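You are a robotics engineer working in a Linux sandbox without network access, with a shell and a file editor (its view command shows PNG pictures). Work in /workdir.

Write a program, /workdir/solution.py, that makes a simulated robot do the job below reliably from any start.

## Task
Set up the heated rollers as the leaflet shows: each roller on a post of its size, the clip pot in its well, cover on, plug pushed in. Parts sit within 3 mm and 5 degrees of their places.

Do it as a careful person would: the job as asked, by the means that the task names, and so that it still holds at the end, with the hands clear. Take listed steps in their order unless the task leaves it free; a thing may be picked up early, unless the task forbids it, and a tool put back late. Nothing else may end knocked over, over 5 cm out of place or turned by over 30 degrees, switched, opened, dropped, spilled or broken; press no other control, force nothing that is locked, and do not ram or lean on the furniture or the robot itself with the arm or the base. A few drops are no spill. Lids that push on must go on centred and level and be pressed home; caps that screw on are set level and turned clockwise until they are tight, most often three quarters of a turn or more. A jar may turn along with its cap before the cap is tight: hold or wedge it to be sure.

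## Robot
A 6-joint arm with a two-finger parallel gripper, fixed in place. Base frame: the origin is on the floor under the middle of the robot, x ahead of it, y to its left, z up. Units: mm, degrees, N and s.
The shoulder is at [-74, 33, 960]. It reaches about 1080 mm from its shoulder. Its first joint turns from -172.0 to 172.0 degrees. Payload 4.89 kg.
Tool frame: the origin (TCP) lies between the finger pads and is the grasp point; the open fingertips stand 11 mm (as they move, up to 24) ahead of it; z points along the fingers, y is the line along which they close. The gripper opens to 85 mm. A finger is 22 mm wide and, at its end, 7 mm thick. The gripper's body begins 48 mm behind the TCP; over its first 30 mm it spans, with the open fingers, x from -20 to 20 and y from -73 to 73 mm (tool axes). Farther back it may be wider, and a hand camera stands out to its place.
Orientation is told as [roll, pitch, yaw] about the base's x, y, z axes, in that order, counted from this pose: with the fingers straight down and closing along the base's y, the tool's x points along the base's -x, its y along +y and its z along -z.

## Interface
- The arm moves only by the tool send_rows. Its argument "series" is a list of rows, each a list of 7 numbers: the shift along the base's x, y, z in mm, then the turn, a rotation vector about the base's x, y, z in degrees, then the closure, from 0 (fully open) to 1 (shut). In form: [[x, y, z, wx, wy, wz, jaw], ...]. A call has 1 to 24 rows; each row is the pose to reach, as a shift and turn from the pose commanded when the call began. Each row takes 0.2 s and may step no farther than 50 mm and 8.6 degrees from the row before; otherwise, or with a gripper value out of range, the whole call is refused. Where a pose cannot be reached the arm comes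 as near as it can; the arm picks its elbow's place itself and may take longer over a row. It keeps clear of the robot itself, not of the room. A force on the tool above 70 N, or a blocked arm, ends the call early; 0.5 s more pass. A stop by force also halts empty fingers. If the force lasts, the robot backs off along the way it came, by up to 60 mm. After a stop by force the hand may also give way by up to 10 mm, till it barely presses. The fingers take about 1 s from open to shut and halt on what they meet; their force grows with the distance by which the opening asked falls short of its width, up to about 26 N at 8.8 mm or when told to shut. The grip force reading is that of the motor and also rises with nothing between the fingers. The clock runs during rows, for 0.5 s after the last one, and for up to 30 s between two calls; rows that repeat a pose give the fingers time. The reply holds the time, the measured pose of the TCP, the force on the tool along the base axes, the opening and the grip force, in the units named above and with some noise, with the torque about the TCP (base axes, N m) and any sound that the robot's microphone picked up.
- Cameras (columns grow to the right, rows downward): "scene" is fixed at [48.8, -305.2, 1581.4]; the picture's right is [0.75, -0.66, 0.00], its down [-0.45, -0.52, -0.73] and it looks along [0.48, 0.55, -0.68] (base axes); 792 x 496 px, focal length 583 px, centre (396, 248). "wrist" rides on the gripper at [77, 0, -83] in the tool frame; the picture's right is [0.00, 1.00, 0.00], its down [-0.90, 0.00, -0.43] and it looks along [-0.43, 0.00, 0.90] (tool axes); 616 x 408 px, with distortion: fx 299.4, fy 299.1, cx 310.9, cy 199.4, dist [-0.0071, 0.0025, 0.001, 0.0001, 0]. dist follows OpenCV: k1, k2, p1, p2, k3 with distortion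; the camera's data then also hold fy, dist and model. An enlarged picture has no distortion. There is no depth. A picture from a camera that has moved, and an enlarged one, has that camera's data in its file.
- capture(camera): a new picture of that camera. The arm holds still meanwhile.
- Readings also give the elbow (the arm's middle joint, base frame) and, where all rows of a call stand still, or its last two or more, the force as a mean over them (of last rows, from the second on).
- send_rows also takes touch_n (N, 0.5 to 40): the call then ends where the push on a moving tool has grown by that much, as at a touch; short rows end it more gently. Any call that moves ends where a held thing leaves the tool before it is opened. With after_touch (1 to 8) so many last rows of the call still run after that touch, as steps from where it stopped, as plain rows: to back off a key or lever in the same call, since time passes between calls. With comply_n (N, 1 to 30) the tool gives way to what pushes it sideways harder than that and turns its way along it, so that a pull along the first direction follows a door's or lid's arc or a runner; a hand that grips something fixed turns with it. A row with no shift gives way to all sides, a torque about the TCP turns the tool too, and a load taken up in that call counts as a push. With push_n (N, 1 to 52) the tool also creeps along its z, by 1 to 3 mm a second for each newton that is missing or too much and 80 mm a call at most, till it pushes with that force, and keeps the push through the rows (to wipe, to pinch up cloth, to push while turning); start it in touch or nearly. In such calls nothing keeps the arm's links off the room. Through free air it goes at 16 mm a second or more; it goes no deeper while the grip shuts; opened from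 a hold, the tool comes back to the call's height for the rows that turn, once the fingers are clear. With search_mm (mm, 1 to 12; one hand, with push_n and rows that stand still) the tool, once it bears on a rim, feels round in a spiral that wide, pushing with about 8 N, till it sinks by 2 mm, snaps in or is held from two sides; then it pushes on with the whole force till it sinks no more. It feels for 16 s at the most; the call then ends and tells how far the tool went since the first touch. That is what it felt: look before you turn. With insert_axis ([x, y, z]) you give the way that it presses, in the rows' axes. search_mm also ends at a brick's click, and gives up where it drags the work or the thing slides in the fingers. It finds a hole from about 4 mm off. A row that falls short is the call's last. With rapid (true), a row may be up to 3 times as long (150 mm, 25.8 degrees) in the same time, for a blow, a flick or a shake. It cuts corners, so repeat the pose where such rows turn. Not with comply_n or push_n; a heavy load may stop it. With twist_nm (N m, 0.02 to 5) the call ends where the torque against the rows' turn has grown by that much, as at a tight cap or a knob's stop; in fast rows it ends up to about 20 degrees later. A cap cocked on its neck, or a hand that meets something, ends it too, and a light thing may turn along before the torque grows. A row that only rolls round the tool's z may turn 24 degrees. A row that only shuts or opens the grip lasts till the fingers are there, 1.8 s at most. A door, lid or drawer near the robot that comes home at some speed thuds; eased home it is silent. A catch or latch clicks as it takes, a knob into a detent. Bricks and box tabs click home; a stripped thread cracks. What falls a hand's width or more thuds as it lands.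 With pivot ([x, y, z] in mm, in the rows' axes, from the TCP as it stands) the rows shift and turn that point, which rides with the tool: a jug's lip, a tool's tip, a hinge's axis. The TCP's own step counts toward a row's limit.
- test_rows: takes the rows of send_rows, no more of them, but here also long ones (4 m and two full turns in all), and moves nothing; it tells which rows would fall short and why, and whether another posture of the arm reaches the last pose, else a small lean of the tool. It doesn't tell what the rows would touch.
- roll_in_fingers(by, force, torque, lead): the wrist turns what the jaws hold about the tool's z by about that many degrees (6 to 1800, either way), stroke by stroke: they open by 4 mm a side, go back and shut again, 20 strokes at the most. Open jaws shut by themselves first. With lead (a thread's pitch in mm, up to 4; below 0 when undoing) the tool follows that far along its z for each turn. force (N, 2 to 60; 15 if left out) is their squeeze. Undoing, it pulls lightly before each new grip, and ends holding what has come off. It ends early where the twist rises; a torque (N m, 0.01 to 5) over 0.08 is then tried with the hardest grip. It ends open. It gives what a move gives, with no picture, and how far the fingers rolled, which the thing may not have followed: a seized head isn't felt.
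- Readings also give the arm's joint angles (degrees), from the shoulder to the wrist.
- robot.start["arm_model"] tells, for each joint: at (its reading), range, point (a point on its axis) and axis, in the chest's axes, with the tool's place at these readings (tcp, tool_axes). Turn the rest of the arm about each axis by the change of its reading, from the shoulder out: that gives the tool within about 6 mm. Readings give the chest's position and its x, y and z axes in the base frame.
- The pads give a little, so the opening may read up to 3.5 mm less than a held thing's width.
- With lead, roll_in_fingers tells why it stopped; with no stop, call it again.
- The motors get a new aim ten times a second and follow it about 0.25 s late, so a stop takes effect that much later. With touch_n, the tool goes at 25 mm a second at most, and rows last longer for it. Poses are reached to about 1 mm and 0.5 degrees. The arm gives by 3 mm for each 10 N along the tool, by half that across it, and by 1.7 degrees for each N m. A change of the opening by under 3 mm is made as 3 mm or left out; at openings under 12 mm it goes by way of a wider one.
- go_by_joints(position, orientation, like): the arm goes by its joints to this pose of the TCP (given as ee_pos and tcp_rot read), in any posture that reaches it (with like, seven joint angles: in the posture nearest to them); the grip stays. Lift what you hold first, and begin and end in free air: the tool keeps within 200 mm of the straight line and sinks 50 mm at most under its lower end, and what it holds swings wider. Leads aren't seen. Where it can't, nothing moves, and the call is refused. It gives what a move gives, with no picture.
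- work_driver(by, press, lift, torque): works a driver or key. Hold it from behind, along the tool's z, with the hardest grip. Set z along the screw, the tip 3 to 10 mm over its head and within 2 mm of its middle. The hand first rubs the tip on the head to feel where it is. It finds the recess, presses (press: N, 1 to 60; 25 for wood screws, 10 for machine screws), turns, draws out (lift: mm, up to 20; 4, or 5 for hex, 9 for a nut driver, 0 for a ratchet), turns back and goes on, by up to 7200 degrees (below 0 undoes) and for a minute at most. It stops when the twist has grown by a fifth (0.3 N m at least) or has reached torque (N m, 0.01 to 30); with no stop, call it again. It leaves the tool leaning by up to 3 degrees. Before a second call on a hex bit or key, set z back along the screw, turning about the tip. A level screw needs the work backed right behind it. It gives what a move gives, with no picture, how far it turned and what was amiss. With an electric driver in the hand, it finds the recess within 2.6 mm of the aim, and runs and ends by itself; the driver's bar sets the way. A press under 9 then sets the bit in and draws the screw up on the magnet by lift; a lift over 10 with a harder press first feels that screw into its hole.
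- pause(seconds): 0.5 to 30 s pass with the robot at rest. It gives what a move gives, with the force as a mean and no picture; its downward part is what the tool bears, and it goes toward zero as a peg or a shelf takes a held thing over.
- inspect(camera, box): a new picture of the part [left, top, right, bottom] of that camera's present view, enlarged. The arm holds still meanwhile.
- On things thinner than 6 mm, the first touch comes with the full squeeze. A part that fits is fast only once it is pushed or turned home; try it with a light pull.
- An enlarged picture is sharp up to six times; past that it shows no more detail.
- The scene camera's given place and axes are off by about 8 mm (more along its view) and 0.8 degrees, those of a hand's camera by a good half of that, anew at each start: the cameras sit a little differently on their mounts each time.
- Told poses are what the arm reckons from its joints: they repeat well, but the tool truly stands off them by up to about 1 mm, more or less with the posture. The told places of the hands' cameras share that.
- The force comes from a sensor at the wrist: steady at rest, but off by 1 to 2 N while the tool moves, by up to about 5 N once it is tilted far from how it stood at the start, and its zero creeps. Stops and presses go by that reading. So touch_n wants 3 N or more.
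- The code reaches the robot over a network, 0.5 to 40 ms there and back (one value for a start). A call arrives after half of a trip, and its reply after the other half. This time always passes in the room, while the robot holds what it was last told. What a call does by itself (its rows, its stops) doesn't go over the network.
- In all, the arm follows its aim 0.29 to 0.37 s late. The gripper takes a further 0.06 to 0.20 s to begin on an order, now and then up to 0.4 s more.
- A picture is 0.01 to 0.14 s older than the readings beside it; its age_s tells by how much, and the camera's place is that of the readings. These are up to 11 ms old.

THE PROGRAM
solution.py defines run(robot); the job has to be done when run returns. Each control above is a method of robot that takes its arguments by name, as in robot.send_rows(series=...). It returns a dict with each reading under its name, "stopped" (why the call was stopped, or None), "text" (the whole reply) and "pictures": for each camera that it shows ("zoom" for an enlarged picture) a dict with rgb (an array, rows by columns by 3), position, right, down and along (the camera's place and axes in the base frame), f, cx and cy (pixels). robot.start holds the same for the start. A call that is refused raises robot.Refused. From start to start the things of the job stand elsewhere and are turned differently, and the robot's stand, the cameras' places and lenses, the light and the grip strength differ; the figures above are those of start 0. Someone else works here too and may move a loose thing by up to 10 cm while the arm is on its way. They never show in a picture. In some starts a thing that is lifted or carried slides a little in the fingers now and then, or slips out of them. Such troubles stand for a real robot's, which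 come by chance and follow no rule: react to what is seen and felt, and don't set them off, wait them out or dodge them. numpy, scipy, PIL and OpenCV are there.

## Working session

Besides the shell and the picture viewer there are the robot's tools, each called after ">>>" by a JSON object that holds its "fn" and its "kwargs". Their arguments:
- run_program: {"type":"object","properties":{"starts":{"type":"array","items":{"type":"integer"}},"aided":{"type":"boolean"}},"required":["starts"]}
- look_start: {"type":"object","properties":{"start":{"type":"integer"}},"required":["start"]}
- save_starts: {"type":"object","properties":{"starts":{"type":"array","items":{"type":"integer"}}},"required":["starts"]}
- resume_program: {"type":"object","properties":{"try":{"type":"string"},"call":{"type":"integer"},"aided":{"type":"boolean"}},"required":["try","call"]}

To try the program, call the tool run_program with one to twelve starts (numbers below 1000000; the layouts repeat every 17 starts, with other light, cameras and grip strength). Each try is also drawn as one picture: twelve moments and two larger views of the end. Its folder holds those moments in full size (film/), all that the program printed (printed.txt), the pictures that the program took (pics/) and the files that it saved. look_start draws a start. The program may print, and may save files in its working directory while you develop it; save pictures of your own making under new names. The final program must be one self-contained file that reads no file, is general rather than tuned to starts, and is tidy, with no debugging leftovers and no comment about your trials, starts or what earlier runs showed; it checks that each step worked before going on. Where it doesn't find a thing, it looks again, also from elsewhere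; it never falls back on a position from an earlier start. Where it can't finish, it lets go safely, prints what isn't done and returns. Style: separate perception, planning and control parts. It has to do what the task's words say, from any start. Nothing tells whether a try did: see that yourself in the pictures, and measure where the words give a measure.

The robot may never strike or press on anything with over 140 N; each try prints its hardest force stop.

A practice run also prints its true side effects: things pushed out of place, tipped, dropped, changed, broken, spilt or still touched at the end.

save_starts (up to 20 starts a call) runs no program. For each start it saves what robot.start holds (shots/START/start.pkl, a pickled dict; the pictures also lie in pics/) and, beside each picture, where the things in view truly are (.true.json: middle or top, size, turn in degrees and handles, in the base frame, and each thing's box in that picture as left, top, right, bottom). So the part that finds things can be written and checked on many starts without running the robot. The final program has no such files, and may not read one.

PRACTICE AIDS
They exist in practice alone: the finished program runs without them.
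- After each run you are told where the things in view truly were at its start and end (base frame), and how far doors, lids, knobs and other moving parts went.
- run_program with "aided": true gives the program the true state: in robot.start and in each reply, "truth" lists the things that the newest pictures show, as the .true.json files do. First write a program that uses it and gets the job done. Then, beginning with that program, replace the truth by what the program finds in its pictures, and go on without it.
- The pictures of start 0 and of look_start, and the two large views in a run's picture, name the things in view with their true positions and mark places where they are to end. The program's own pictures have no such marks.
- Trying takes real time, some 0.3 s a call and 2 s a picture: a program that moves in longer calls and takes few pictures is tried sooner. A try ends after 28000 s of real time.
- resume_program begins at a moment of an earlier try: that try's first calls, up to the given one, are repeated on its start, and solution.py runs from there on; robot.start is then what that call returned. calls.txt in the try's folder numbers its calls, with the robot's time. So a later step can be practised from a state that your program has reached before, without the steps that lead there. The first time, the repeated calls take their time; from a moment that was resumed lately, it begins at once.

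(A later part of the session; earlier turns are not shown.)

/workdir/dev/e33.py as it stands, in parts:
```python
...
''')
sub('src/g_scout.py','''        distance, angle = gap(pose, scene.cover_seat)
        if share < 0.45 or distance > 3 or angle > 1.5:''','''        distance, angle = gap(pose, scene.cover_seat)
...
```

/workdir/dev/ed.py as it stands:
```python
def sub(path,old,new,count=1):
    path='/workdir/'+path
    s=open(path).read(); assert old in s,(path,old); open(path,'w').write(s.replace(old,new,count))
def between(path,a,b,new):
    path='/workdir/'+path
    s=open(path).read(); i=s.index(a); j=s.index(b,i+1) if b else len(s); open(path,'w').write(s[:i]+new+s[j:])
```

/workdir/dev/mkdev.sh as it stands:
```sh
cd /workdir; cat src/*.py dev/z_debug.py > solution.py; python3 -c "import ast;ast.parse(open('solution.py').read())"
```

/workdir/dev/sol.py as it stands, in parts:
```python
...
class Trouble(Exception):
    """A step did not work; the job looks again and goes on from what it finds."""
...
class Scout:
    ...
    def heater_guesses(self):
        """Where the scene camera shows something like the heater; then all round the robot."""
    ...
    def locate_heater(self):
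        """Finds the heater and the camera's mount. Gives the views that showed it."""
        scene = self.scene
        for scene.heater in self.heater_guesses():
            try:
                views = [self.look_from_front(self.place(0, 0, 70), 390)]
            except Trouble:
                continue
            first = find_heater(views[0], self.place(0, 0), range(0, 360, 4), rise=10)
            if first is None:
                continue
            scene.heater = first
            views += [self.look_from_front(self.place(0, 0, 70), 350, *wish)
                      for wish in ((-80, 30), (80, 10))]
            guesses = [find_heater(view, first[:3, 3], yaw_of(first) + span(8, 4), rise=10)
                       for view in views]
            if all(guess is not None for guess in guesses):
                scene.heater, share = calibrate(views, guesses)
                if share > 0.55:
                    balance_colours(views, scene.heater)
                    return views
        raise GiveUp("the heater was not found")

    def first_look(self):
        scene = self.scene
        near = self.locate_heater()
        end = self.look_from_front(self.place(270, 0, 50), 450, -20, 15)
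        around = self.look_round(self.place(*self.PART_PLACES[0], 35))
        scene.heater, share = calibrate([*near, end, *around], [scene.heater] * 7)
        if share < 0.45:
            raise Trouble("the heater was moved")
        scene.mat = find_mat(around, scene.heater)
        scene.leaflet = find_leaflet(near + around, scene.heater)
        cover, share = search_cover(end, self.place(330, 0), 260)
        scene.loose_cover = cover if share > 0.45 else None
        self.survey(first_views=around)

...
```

```bash
cd /workdir/dev && python3 - <<'E'
from ed import *
sub('src/g_scout.py','''        for scene.heater in self.heater_guesses():
            try:
''','''        for scene.heater in self.heater_guesses():
            self.pilot.mount.error = np.zeros(6)
            try:
''')
sub('src/g_scout.py','if share > 0.55:\n                    balance','if share > 0.65:\n                    balance')
sub('src/g_scout.py','''        if share < 0.45:
            raise Trouble("the heater was moved")''','''        if share < 0.6:
            raise Trouble("the heater was moved")''')
E
cd ../runs; ls | tr '\n' ' '; for d in 011* 012* 013* 014* 015* 016*; do [ -f $d/log.txt ] && grep -B3 "PRINT Looking" $d/log.txt | grep -E "TAKE|PRINT" | sed "s/^/$d /" | cut -c1-170; done
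```

```text
002_start1 003_start0 004_start0 005_start0 006_start0 007_start0 008_start21 008_start29 008_start31 009_start34 009_start35 009_start36 009_start37 009_start39 009_start40 009_start41 009_start42 009_start43 009_start44 009_start45 009_start50 010_start1 010_start15 010_start5 011_start0 011_start14 011_start2 011_start4 011_start7 011_start8 012_start171 012_start173 012_start175 012_start176 012_start177 012_start179 012_start180 012_start181 012_start182 012_start183 012_start185 012_start186 013_start177 014_start177 015_start177 016_start204 016_start211 016_start213 016_start214 016_start215 016_start216 016_start217 016_start218 016_start219 016_start220 016_start228 016_start229 017_start238 017_start239 017_start240 017_start241 017_start243 017_start244 017_start245 017_start246 017_start248 017_start251 017_start253 017_start254 018_start238 018_start240 018_start241 018_start243 018_start245 018_start251 011_start2   55.4 PRINT Looking again: a large roller is not where it was seen.
011_start4  388.2 PRINT Looking again: the plug is not to be seen.
011_start7  364.4 PRINT Looking again: the cover has shifted in the fingers.
011_start7  407.6 PRINT Looking again: the cover has shifted in the fingers.
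011_start7  440.1 PRINT Looking again: the cover is not where it was seen.
011_start7  449.1 PRINT Looking again: the cover is not where it was seen.
011_start7  469.7 PRINT Looking again: the cover has shifted in the fingers.
011_start7  502.7 PRINT Looking again: the cover is not where it was seen.
011_start7  511.9 PRINT Looking again: the cover is not where it was seen.
012_start175  158.8 PRINT Looking again: things about the part were moved.
012_start175  411.0 PRINT Looking again: no small roller can be taken.
012_start176  320.2 TAKE cover [343.5 -61.8   0.3] home [ 0.   0.  49.5] slant 0 tilt 0 cost 3.0
012_start176  328.4 PRINT Looking again: a move ended early (stopped in row 3: the held thing left the tool; the commanded pose is now the measured one).
012_start177  375.1 PRINT Looking again: there is no free way for the hand.
012_start177  414.7 PRINT Looking again: there is no free way for the hand.
012_start177  424.2 PRINT Looking again: there is no free way for the hand.
012_start177  433.3 PRINT Looking again: there is no free way for the hand.
012_start177  443.2 PRINT Looking again: there is no free way for the hand.
012_start177  452.5 PRINT Looking again: there is no free way for the hand.
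012_start177  463.1 PRINT Looking again: there is no free way for the hand.
012_start180   75.0 PRINT Looking again: a large roller is not where it was seen.
012_start181  316.0 TAKE small roller [-404.3  110.3   20.5] aside [-375.5   80.4   39. ] slant 60 tilt 30 cost 14.4
012_start181  323.6 PRINT Looking again: a move ended early (stopped in row 3: the held thing left the tool; the commanded pose is now the measured one).
012_start182  112.3 TAKE medium roller [-229.1   78.    39. ] home [55.2 -2.7 89. ] slant 0 tilt 0 cost 0.4
012_start182  118.1 PRINT Looking again: the fingers did not close on the medium roller.
012_start183   54.8 PRINT Looking again: a large roller is not where it was seen.
012_start185  108.2 PRINT Looking again: a large roller is not where it was seen.
012_start186  695.5 PRINT Looking again: the plug does not snap in.
016_start214   96.3 TAKE large roller [-391.1  145.1   39. ] home [-112.8   46.3   89. ] slant 15 tilt 15 cost 2.2
016_start214  102.7 PRINT Looking again: the fingers did not close on the large roller.
016_start214  315.0 PRINT Looking again: a clip pot is not where it was seen.
016_start215   57.3 TAKE large roller [-347.7   78.    39. ] home [-0.8 46.3 89. ] slant 0 tilt 0 cost 0.1
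016_start215   63.1 PRINT Looking again: the fingers did not close on the large roller.
016_start216  118.9 TAKE medium roller [-229.4   77.9   39. ] home [55.2 -2.7 89. ] slant 0 tilt 0 cost 0.4
016_start216  124.7 PRINT Looking again: the fingers did not close on the medium roller.
016_start217   56.5 PRINT Looking again: a large roller is not where it was seen.
016_start218   69.0 PRINT Looking again: a move ended early (stopped in row 7: the held thing left the tool; the commanded pose is now the measured one).
016_start218  268.0 PRINT Looking again: no large roller can be taken.
016_start218  345.8 PRINT Looking again: no large roller can be taken.
016_start218  425.6 PRINT Looking again: no large roller can be taken.
016_start218  504.8 PRINT Looking again: no large roller can be taken.
016_start218  582.4 PRINT Looking again: no large roller can be taken.
016_start218  661.4 PRINT Looking again: no large roller can be taken.
016_start218  738.6 PRINT Looking again: no large roller can be taken.
016_start218  816.0 PRINT Looking again: no large roller can be taken.
016_start218  893.4 PRINT Looking again: no large roller can be taken.
016_start219  172.9 TAKE large roller [-376.3  101.4   39. ] aside [-378.   131.1   39. ] slant 30 tilt 30 cost 3.4
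016_start219  181.3 PRINT Looking again: a move ended early (stopped in row 3: the held thing left the tool; the commanded pose is now the measured one).
016_start228  447.4 PRINT Looking again: the plug does not snap in.
016_start228  447.4 PRINT Looking again: there is no free way for the hand.
016_start228  447.4 PRINT Looking again: there is no free way for the hand.
016_start228  447.4 PRINT Looking again: there is no free way for the hand.
016_start228  447.4 PRINT Looking again: there is no free way for the hand.
016_start228  447.4 PRINT Looking again: there is no free way for the hand.
016_start228  447.4 PRINT Looking again: there is no free way for the hand.
016_start228  447.4 PRINT Looking again: there is no free way for the hand.
016_start228  447.4 PRINT Looking again: there is no free way for the hand.
016_start229   79.3 TAKE large roller [-281.    12.4   39. ] home [-56.8  46.3  89. ] slant 0 tilt 0 cost 0.2
016_start229   86.1 PRINT Looking again: the fingers did not close on the large roller.
016_start229  473.1 PRINT Looking again: the plug does not snap in.
```

```bash
cd /workdir && cat src/e1_scene.py src/e2_grips.py src/e3_planner.py
```

```text
@dataclass(eq=False)
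class Scene:
    """What is known of the things on the table."""
    heater: np.ndarray = None
    leaflet: np.ndarray = None
    mat: np.ndarray = None
    loose_cover: np.ndarray = None
    loose_plug: np.ndarray = None
    loose: list = field(default_factory=list)
    taken: list = field(default_factory=list)
    covered: bool = False
    plugged: bool = False

    @property
    def table(self):
        return self.heater[2, 3]

    @property
    def seated(self):
        return [self.part_in(seat) for seat in self.taken]

    @property
    def parts(self):
        return self.loose + self.seated

    @property
    def cover_seat(self):
        return self.heater @ frame(Z * LEDGE_HEIGHT)

    @property
    def plug_seat(self):
        return self.heater @ level(np.add(INLET, X * PLUG_HALF[0]), 180)

    @property
    def cover_over_heater(self):
        return self.loose_cover is not None and Box(self.heater, (*HEATER_HALF, 300)).distance(
            self.loose_cover[:3, 3]) < 60

    @property
    def filled(self):
        return len(self.taken) == len(SEATS)

    def part_in(self, seat):
        return Part(seat.kind, self.heater @ frame(seat.place))

    def free_seats(self, kind):
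        return [seat for seat in SEATS if seat.kind is kind and seat not in self.taken]

    def missing(self, kind):
        return kind.count - sum(part.kind is kind for part in self.parts)

    def on_heater(self, part):
        return bool(np.all(np.abs(carry(inverse(self.heater), part.centre)[:2]) < HEATER_HALF))

    def support(self, point):
        """The height of what lies under this point."""
        for pose, half, height in ((self.heater, HEATER_HALF, DECK_HEIGHT),
                                   (self.mat, np.add(MAT_HALF, 4), MAT_HEIGHT)):
            if pose is not None and np.all(np.abs(carry(inverse(pose), point)[:2]) < half):
                return self.table + height
        return self.table

    def rested(self, part):
        """The part set exactly on what bears it, if it stands or lies flat there."""
        for axis in (Z * np.sign(part.axis[2]), unit(part.axis * (1, 1, 0))):
            height = self.support(part.centre) + depth_below(part.kind, axis)
            if angle_between(axis, part.axis) < 5 and abs(height - part.centre[2]) < 4.5:
                return replace(part, pose=axis_frame((*part.centre[:2], height), axis))
        return part

    def seat_of(self, part):
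        """The free seat in which this part sits, or None."""
        return next((seat for seat in self.free_seats(part.kind) if part.tilt < 6
                     and np.linalg.norm(self.part_in(seat).centre - part.centre) < 4.5), None)

    def add(self, part):
        if seat := self.seat_of(part):
            self.taken.append(seat)
        else:
            self.loose.append(self.rested(part))

    def in_front(self, part, eye):
        """The solids of the other parts that lie nearer to the eye than this one."""
        away = np.linalg.norm(part.centre - eye)
        return [other.solid for other in self.parts
                if np.linalg.norm(other.centre - eye) < away
                and np.linalg.norm(other.centre - part.centre) > part.kind.radius]

    def backdrop(self):
        """The leaflet with its stand, and the wall; as long as it is not found, more room."""
        width, height = LEAFLET_SIZE
        foot = self.leaflet
        if foot is None:
            foot, width = self.heater @ frame((-40, 205, 0)), width + 200
        sheet = foot @ frame(rotation=turn(-X * LEAFLET_LEAN)) @ frame((0, 50, height / 2))
        return [Box(sheet, (width / 2, 50, height / 2)),
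                Box(self.heater @ frame((0, 900, 0)), (2000, 490, 2000))]

    def solids(self, without=None):
        """All that the arm must keep clear of, but for the table and the one part."""
        post = POST_HEIGHT - DECK_HEIGHT
        solids = [Box(self.heater, (*HEATER_HALF, DECK_HEIGHT)), *self.backdrop()]
        solids += [Cylinder(self.heater @ frame(top - Z * post / 2), radius + 2, post)
                   for top, radius in post_tops()]
        solids += [part.solid for part in self.parts if part is not without]
        if self.mat is not None:
            solids.append(Box(self.mat, (*MAT_HALF, MAT_HEIGHT)))
        cover = self.cover_seat if self.covered else self.loose_cover
        if cover is not None:
            solids += [cover_shell(cover), cover_handle(cover)]
        return solids

    def free_spots(self, part, room):
        """Places on the mat and before the heater with so much room about them, nearest first."""
        spots = carry(self.heater, lattice(range(-120, 121, 60), (-150, -195), (0,)))
        if self.mat is not None:
            spots = np.concatenate([spots, carry(self.mat, lattice(
                span(90, 30), span(90, 30), (MAT_HEIGHT,)))])
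        raised = spots[:, None] + Z * 60
        standing = [solid for solid in self.solids(part) if solid.pose is not self.mat]
        free = np.minimum(points_clearance(raised, np.zeros(1), standing, limit=room),
                          points_clearance(raised - Z * 45, np.zeros(1), standing, limit=room))
        away = np.linalg.norm(spots - part.centre, axis=1)
        return [spots[i] for i in np.argsort(away) if free[i] >= room and away[i] > 40][:10]


@dataclass(eq=False)
class Grip:
    """A way to hold a thing: the tool's pose in the thing's frame, and how little it is liked."""
    tool: np.ndarray
    width: float
    cost: float = 0.0

    @staticmethod
    def at(tips, pointing, closing, width, cost=0.0):
        """The grip with the fingertips at this point, pointing this way."""
        rotation = np.stack([np.cross(closing, pointing), closing, pointing], 1)
        return Grip(frame(tips - pointing * fingertip_reach(width), rotation), width, cost)

    @property
    def slant(self):
        """The angle between the fingers and the thing's own down."""
        return angle_between(self.tool[:3, 2], -Z)

    @property
    def tips(self):
        return carry(self.tool, Z * fingertip_reach(self.width))

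    def turns_into(self, other):
        """Whether pressing the thing's tail on the table gives the other grip, a little deeper."""
        return (self.tool[:3, 1] @ other.tool[:3, 1] > 0 and self.tool[0, 2] < other.tool[0, 2]
                and np.linalg.norm(self.tips - other.tips - Z * 3) < 2.5)


@dataclass(eq=False)
class Handling:
    """How a sort of thing is taken and carried."""
    name: str
    grips: list
    balls: np.ndarray  # that fill it, in its own frame
    outline: callable
    lift: float  # it goes straight up, and comes straight down, by so much
    approach: float = 70.0  # the open hand comes in and leaves so far along its fingers
    spare: float = 10.0  # the fingers open so much wider than it
    most_turn: float = 360.0
    swing: float = 4.0  # how far it is apt to turn between the fingers


def as_balls(points, radius=0.0):
    return np.column_stack([points, np.full(len(points), radius)])


@cache
def part_handling(kind):
    """A part is gripped across its middle line, from any slant, or else from end to end."""
    body, width = Cylinder(np.eye(4), kind.radius, kind.length), 2 * kind.radius
    line = span(kind.length / 2 - 1, 1.0)[:, None] * Z
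    grips = [Grip.at(X * bite, X, side * Z, kind.length, 8.0) for side in (1, -1) for bite in (8, 3)]
    for slant, height, bite in itertools.product(range(-165, 166, 15), (17, 8, 0, -8, -17),
                                                 (13, 8, 3)):
        pointing = turn(Y * slant) @ -Z
        grip = Grip.at(Z * height + pointing * bite, pointing, Y, width)
        across, _, deep = (fingertip_reach(width) * Z - carry(inverse(grip.tool), line)).T
        contact = np.sum((np.abs(across) < 10) & (deep > 1.5) & (deep < 35))
        if contact >= 14 and clearance(grip.tool[None], body_balls(width), [body])[0] > 4:
            grip.cost = 0.2 * abs(contact - 25) + 0.3 * max(0, 8 - bite) + 0.04 * abs(slant)
            grips.append(grip)
    core = np.linspace(-1, 1, 4)[:, None] * Z * (kind.length / 2 - kind.radius)
    balls = np.concatenate([as_balls(core, kind.radius), as_balls(body.corners()[::2])])
    return Handling(kind.name, grips, balls, partial(part_outline, kind), 78.0)


@cache
def cover_handling():
    """The cover is gripped across its handle; slanted grips reach farther."""
    grips = []
    for yaw, slant in itertools.product((0, 180), range(-50, 51, 10)):
        _, closing, pointing = tool_rotation(yaw, slant).T
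        level_part = pointing * (1, 1, 0)
        tips = Z * (COVER_HEIGHT + 5.5 + 11 * np.linalg.norm(level_part)) + 8 * level_part
        grips.append(Grip.at(tips, pointing, closing, 2 * HANDLE_HALF[1], 0.1 * abs(slant)))
    points = lattice(*(np.linspace(-half, half, round(half / 14)) for half in COVER_HALF),
                     (0, COVER_HEIGHT))
    return Handling("cover", grips, as_balls(points), cover_outline, 86.0, spare=48.0, swing=0.0)


@cache
def plug_handling():
    """The plug is gripped across its body. It is not turned far, lest its cord wind up."""
    grips = []
    for yaw, lean, (back, height) in itertools.product(
            (180, 0), (-40, -30, -20, -10, 0, 5, 7.5, 10, 15, 20), ((1.5, 2.5), (1.5, 7), (5, 6))):
        _, closing, pointing = tool_rotation(yaw, lean if yaw else -lean).T
        tips = np.array([-back, 0, height - PLUG_HALF[2] + 11 * abs(pointing[0])])
        cost = 0.05 * abs(lean - 20) + 1.5 * height + (0 if yaw else 2)
        grips.append(Grip.at(tips, pointing, closing, 2 * PLUG_HALF[1], cost))
    points = lattice((-PLUG_HALF[0], 0, PLUG_HALF[0] + NOSE_LENGTH),
                     *((-half, half) for half in PLUG_HALF[1:]))
    return Handling("plug", grips, as_balls(points), plug_outline, 24.0, approach=32.0,
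                    spare=14.0, most_turn=180.0)


@dataclass(eq=False)
class Move:
    """A thing taken by a grip from its origin to its target."""
    handling: Handling
    origin: np.ndarray
    grip: Grip
    target: np.ndarray
    cost: float
    home: bool = True  # the target is where it belongs
    part: Part = None
    then: "Move" = None  # goes on from the target in another grip, without letting go

    @property
    def pick(self):
        return self.origin @ self.grip.tool

    @property
    def place(self):
        return self.target @ self.grip.tool

    @property
    def load(self):
        """Balls that fill the held thing, in the tool's frame."""
        balls = self.handling.balls
        return np.column_stack([carry(inverse(self.grip.tool), balls[:, :3]), balls[:, 3]])

    @property
    def opening(self):
        return min(FULL_OPENING, self.grip.width + self.handling.spare)

    def above(self, pose):
        return shifted(pose, Z * self.handling.lift)

    def behind(self, pose):
        return pose @ frame(-Z * self.handling.approach)

    def drawn_back(self, distance):
        """The tool's pose with the thing so far short of its target along its own x."""
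        return self.target @ frame(-X * distance) @ self.grip.tool


LEAST_RUN_UP = 18.0  # the plug comes straight at the inlet for so far
DRAG = 30.0  # it is drawn so far along the table to turn it in the fingers
TIGHT_SPARE = 6.0  # where room is short, the fingers open only so much wider than a part
SPINS = np.stack([level((0, 0, 0), spin) for spin in range(0, 360, 15)])
NO_LOAD = np.zeros((0, 4))


class Planner:
    """Chooses routes, viewpoints, grips and places that are in reach and clear of the scene."""

    def __init__(self, kinematics, camera, scene):
        self.kinematics, self.camera, self.scene = kinematics, camera, scene
        self.failed_picks = []

    def room(self, poses, balls, solids):
        """For each pose, the least of the hand's room, the links' room and the joints' margin."""
        _, margin, links = self.kinematics.solve(poses)
        radii, floor = np.full(links.shape[1], Kinematics.LINK_RADIUS + 5), self.scene.table
        return np.minimum.reduce([2 * margin, clearance(poses, balls, solids, floor),
                                  points_clearance(links, radii, solids, floor)])

    def wrist_angle(self, poses):
        return self.kinematics.solve(np.reshape(poses, (-1, 4, 4)))[0][:, 5]

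    # ---- Routes and viewpoints

    def drawn_in(self, pose, pull, rise):
        inward = unit((self.kinematics.origin - pose[:3, 3]) * (1, 1, 0))
        return shifted(pose, inward * pull + Z * rise)

    def detours(self, start, goal):
        """Lists of waypoints, the shortest first: straight, over the top, round by the base."""
        yield [goal]
        heights = max(start[2, 3], goal[2, 3]) + np.array([0, 40, 90, 160])
        for height in heights:
            yield [shifted(pose, Z * (height - pose[2, 3])) for pose in (start, goal)] + [goal]
        straight = self.kinematics.between(start, goal, 4.0)
        for height, share, pull in itertools.product(heights, (0.5, 0.15, 0.85), (90, 200)):
            middle = straight[int(share * len(straight))]
            middle = self.drawn_in(middle, pull, height - middle[2, 3])
            yield [middle, goal]
            yield [shifted(start, Z * 40), middle, shifted(goal, Z * 40), goal]
        for pull, rise, *backs in itertools.product((90, 30, 200), (30, 110), (0, 90), (0, 90, 160)):
            first, last = (pose @ frame(-Z * back) for pose, back in zip((start, goal), backs))
            height = max(first[2, 3], last[2, 3]) + rise
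            yield [first, *(self.drawn_in(pose, pull, height - pose[2, 3]) for pose in (first, last)),
                   last, goal]

    def route(self, start, goal, opening, load=NO_LOAD):
        """Waypoints from start to goal for the hand and what it holds, or None.

        Away from its ends a route should have ample room; a tighter one is the last resort.
        """
        balls, solids = np.concatenate([hand_balls(opening), load]), self.scene.solids()
        ends = self.room(np.stack([start, goal]), balls, solids) - 1.0
        tight, most_spare = None, 0.0
        for waypoints in self.detours(start, goal):
            legs = [leg for leg in itertools.pairwise([start, *waypoints]) if max(gap(*leg)) > 0.05]
            poses = np.concatenate([start[None], *(self.kinematics.between(*leg, 12) for leg in legs)])
            room, steps = self.room(poses, balls, solids), (np.arange(len(poses)) - 3).clip(0)
            ample, least = (np.minimum(ends[0] + gain * steps, ends[1] + gain * steps[::-1])
                            .clip(max=cap) for gain, cap in ((1.5, 12), (0.3, 6)))
            if np.all(room >= ample):
                return [waypoint for _, waypoint in legs]
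            if np.min(room - least) > most_spare:
                tight, most_spare = [waypoint for _, waypoint in legs], np.min(room - least)
        return tight

    def route_to_view(self, start, target, distance, bearing, slant, opening, load=NO_LOAD):
        """A route to where the camera looks at the target as nearly as may be as asked, or None.

        The bearing is the way from the target to the camera; the slant is told from straight down.
        """
        changes = lattice(span(180, 15), span(40, 8), (1.0, 0.88, 1.12, 1.3))
        changes = changes[np.argsort(np.abs(changes - (0, 0, 1)) @ (0.5, 1.0, 50.0))]
        pitches = angle_between(self.camera[:3, 2], Z) - slant - changes[:, 1:2]
        poses = np.tile(np.eye(4), (len(changes), 1, 1))
        poses[:, :3, :3] = (turn((bearing + 180 + changes[:, :1]) * Z) @ turn(pitches * Y)
                            @ POINTING_DOWN)
        sight = self.camera[:3, 3] + self.camera[:3, 2] * distance * changes[:, 2:]
        poses[:, :3, 3] = target - np.einsum("nij,nj->ni", poses[:, :3, :3], sight)
        balls, solids = np.concatenate([hand_balls(opening), load]), self.scene.solids()
        for batch in np.array_split(poses, 16):
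            free = (self.room(batch, balls, solids) > 18) & (batch[:, 2, 3] > self.scene.table + 110)
            for pose in batch[free][:3]:
                route = self.route(start, pose, opening, load)
                if route is not None:
                    return route
        return None

    # ---- Taking and putting

    def rate(self, poses, width, handling, solids, need):
        """The cost of closing or opening the fingers at each pose; infinite with too little room.

        The open hand moves along its fingers, the closed hand straight up or down.
        """
        room = np.where(poses[:, 2, 2] < -0.25, 7.0, -np.inf)
        stages = [(share * handling.approach, 0, width + handling.spare)
                  for share in (0, 1, 0.17, 0.35, 0.6)]
        stages += [(0, share * handling.lift, width) for share in (0, 1, 0.2, 0.45, 0.7)]
        for back, up, opening in stages:
            alive = np.flatnonzero(room >= need)
            if len(alive):
                moved = frame(Z * up) @ poses[alive] @ frame(-Z * back)
                room[alive] = np.minimum(room[alive], self.room(moved, hand_balls(opening), solids))
        tilt = np.degrees(np.arccos(np.clip(-poses[:, 2, 2], -1, 1)))
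        stretch = (14 - self.kinematics.solve(poses)[1]).clip(0)
        return np.where(room >= need, 7 - room + 0.03 * tilt + 0.15 * stretch, np.inf)

    def failures_at(self, poses):
        """How many picks have failed at about each of these poses."""
        return sum((np.linalg.norm(poses[:, :3, 3] - failed[:3, 3], axis=1) < 6)
                   & (np.abs(poses[:, :3, 1] @ failed[:3, 1]) > 0.98)
                   & (poses[:, :3, 2] @ failed[:3, 2] > 0.98)
                   for failed in self.failed_picks)

    def best_target(self, start, handling, grip, targets, solids, need):
        """The target at which a thing in this grip is best put down, and the cost of that."""
        poses = targets @ grip.tool
        turned = np.abs(self.wrist_angle(poses) - self.wrist_angle(start))
        costs = (self.rate(poses, grip.width, handling, solids, need) + 0.012 * turned
                 + np.linspace(0, 1, len(poses)))
        costs[turned > handling.most_turn] = np.inf
        return targets[costs.argmin()], costs.min()

    def best_move(self, start, handling, origins, targets, solids, need, own=()):
        """The best way to take a thing to one of the targets, or None.

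        The origins are all the poses that the thing may be said to have, if it is round.
        Its own solids count only where it is taken.
        """
        picks = []
        for width in {grip.width for grip in handling.grips}:
            grips = [grip for grip in handling.grips if grip.width == width]
            poses = np.concatenate([origins @ grip.tool for grip in grips])
            costs = (self.rate(poses, width, handling, [*solids, *own], need)
                     + 0.008 * np.abs(self.wrist_angle(poses) - self.wrist_angle(start))
                     + 4 * self.failures_at(poses))
            picks += [(row.min() + grip.cost, origins[row.argmin()], grip)
                      for grip, row in zip(grips, costs.reshape(len(grips), -1))]
        best, least = None, np.inf
        for cost, origin, grip in sorted(picks, key=lambda pick: pick[0]):
            if len(targets) and cost + 1 < least:
                target, more = self.best_target(origin @ grip.tool, handling, grip, targets, solids,
                                                need)
                if cost + more < least:
                    best, least = Move(handling, origin, grip, target, cost + more), cost + more
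        return best

    def seat_targets(self, kind):
        """The poses of the free seats over which no loose part lies."""
        loose = [part.solid for part in self.scene.loose]
        poses = [self.scene.part_in(seat).pose for seat in self.scene.free_seats(kind)]
        return np.array([pose @ spin for pose in poses if clearance(
            np.stack([pose, shifted(pose, Z * 50)]), part_handling(kind).balls, loose).min() > 1
                         for spin in SPINS])

    def part_move(self, start, part, aim, need):
        """A move that seats the part, stands it on a free spot or lays it there; or None."""
        kind, handling = part.kind, part_handling(part.kind)
        if aim == "seat":
            most_slant, targets = 20, self.seat_targets(kind)
        elif aim == "stand":
            most_slant, targets = 80, np.array([
                frame(spot + Z * kind.length / 2) @ spin
                for spot in self.scene.free_spots(part, 52) for spin in SPINS])
        else:
            most_slant, targets = 180, np.array([
                axis_frame(spot + Z * kind.radius,
                           turn(Z * swing) @ ((self.kinematics.origin - spot) * (1, 1, 0))) @ spin
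                for spot in self.scene.free_spots(part, 66)[:4] for swing in (0, 50, -50)
                for spin in SPINS])
        handling = replace(handling, grips=[g for g in handling.grips if g.slant < most_slant],
                           spare=handling.spare if need >= 1 else TIGHT_SPARE)
        move = self.best_move(start, handling, part.pose @ SPINS, targets, self.scene.solids(part),
                              need)
        return move and replace(move, home=aim == "seat", part=part)

    def next_part_move(self, start, kind, only=None):
        """The next move toward a seat of this kind; what lies in the way is moved first."""
        loose = self.scene.loose
        wanted = [part for part in loose if part.kind is kind]
        fallen = [part for part in loose if self.scene.on_heater(part)]
        near = [part for part in loose if part not in wanted and any(
            np.linalg.norm(part.centre - other.centre) < 100 for other in fallen + wanted)]
        rounds = [(fallen, 2.0), (fallen, 0.8), (fallen, -1.0), (wanted, 2.0), (wanted, 0.8),
                  (near, 1.0), (fallen + wanted, -2.5)]
        for (parts, need), aim in itertools.product(rounds, ("seat", "stand", "lay")):
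            moves = [self.part_move(start, part, aim, need) for part in parts
                     if only in (None, part)
                     and (part.kind is kind if aim == "seat" else part.shuffles < 3)]
            if any(moves):
                return min(filter(None, moves), key=lambda move: move.cost)
        return None

    def cover_move(self, start):
        """If the handle cannot be reached squarely, the closing fingers turn the cover a little."""
        scene, handling = self.scene, cover_handling()
        others = replace(scene, loose_cover=None).solids()
        for twist in (0, 15, -15, 30, -30, 42, -42):
            origin = nudged(scene.loose_cover, (0, 0, 0, 0, 0, twist))
            if twist == 0 or clearance(origin[None], handling.balls, others)[0] > 5:
                move = self.best_move(start, handling, origin[None], scene.cover_seat @ SPINS[::12],
                                      others, 1.5, [cover_shell(origin)])
                if move:
                    return move
        return None

    def plug_rests(self):
        """Poses of the plug on the table that its cord allows, those before the inlet first."""
        places = np.concatenate([lattice((0,), (0,), (85, 65, 45)),
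                                 lattice((0, 45, 90), (-50, -70), (70, 85))])
        return np.array([
            self.scene.heater @ level((INLET[0] + away, INLET[1] + aside, PLUG_HALF[2]), 180 + swing)
            for swing, aside, away in places])

    def has_room(self, poses, grip):
        return self.room(poses, hand_balls(grip.width), self.scene.solids()) > 1.5

    def plug_move(self, start):
        """A move to the inlet. If no grip serves at both ends, the grip is changed on the way."""
        scene, handling, solids = self.scene, plug_handling(), self.scene.solids()
        run_up = nudged(scene.plug_seat, (-LEAST_RUN_UP, 0, 0, 0, 0, 0))
        fitting = [grip for grip in handling.grips if self.has_room(run_up @ grip.tool[None], grip)]

        def best(grips, origins, target):
            return self.best_move(start, replace(handling, grips=grips), origins, target[None],
                                  solids, 1.5)

        if move := best(fitting, scene.loose_plug[None], scene.plug_seat):
            return move
        moves, rests = [], self.plug_rests()
        drag = frame((-DRAG, 0, handling.lift))
        for final in fitting:
            free = rests[self.has_room(rests @ drag @ final.tool, final)]
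            last = best([final], free, scene.plug_seat) if len(free) else None
            for grip in handling.grips:
                if last and grip.turns_into(final):
                    move = best([grip], scene.loose_plug[None], last.pick @ inverse(grip.tool))
                    moves.append(move and replace(move, cost=move.cost + last.cost, then=last))
        return min(filter(None, moves), key=lambda move: move.cost, default=None)

    def touch_down(self, move):
        """A pose near the inlet at which the held plug can be touched to the table."""
        rests = np.concatenate([self.plug_rests(), move.origin[None]])
        poses = rests @ move.grip.tool
        turned = np.abs(self.wrist_angle(poses) - self.wrist_angle(move.place))
        free = self.has_room(poses, move.grip) & (turned < move.handling.most_turn)
        return rests[np.argmax(np.append(free[:-1], True))]

    def run_up(self, move):
        """The tool's pose from which the plug comes at the inlet: as far back as is in reach."""
        poses = np.stack([move.drawn_back(run) for run in (40, 28, LEAST_RUN_UP)])
        return poses[np.argmax(np.append(self.has_room(poses[:-1], move.grip), True))]

    def way_out(self, start):
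        """A pose to which the empty hand can back out from among the things."""
        poses = np.stack([start @ frame(-Z * 70), shifted(start, Z * 70), start @ frame(-Z * 30),
                          start])
        return poses[np.argmax(np.append(self.kinematics.solve(poses)[1][:-1] > 0, True))]
```

```bash
cd /workdir && bash dev/mkdev.sh && python3 -c "import solution"
```

```text
(no output)
```

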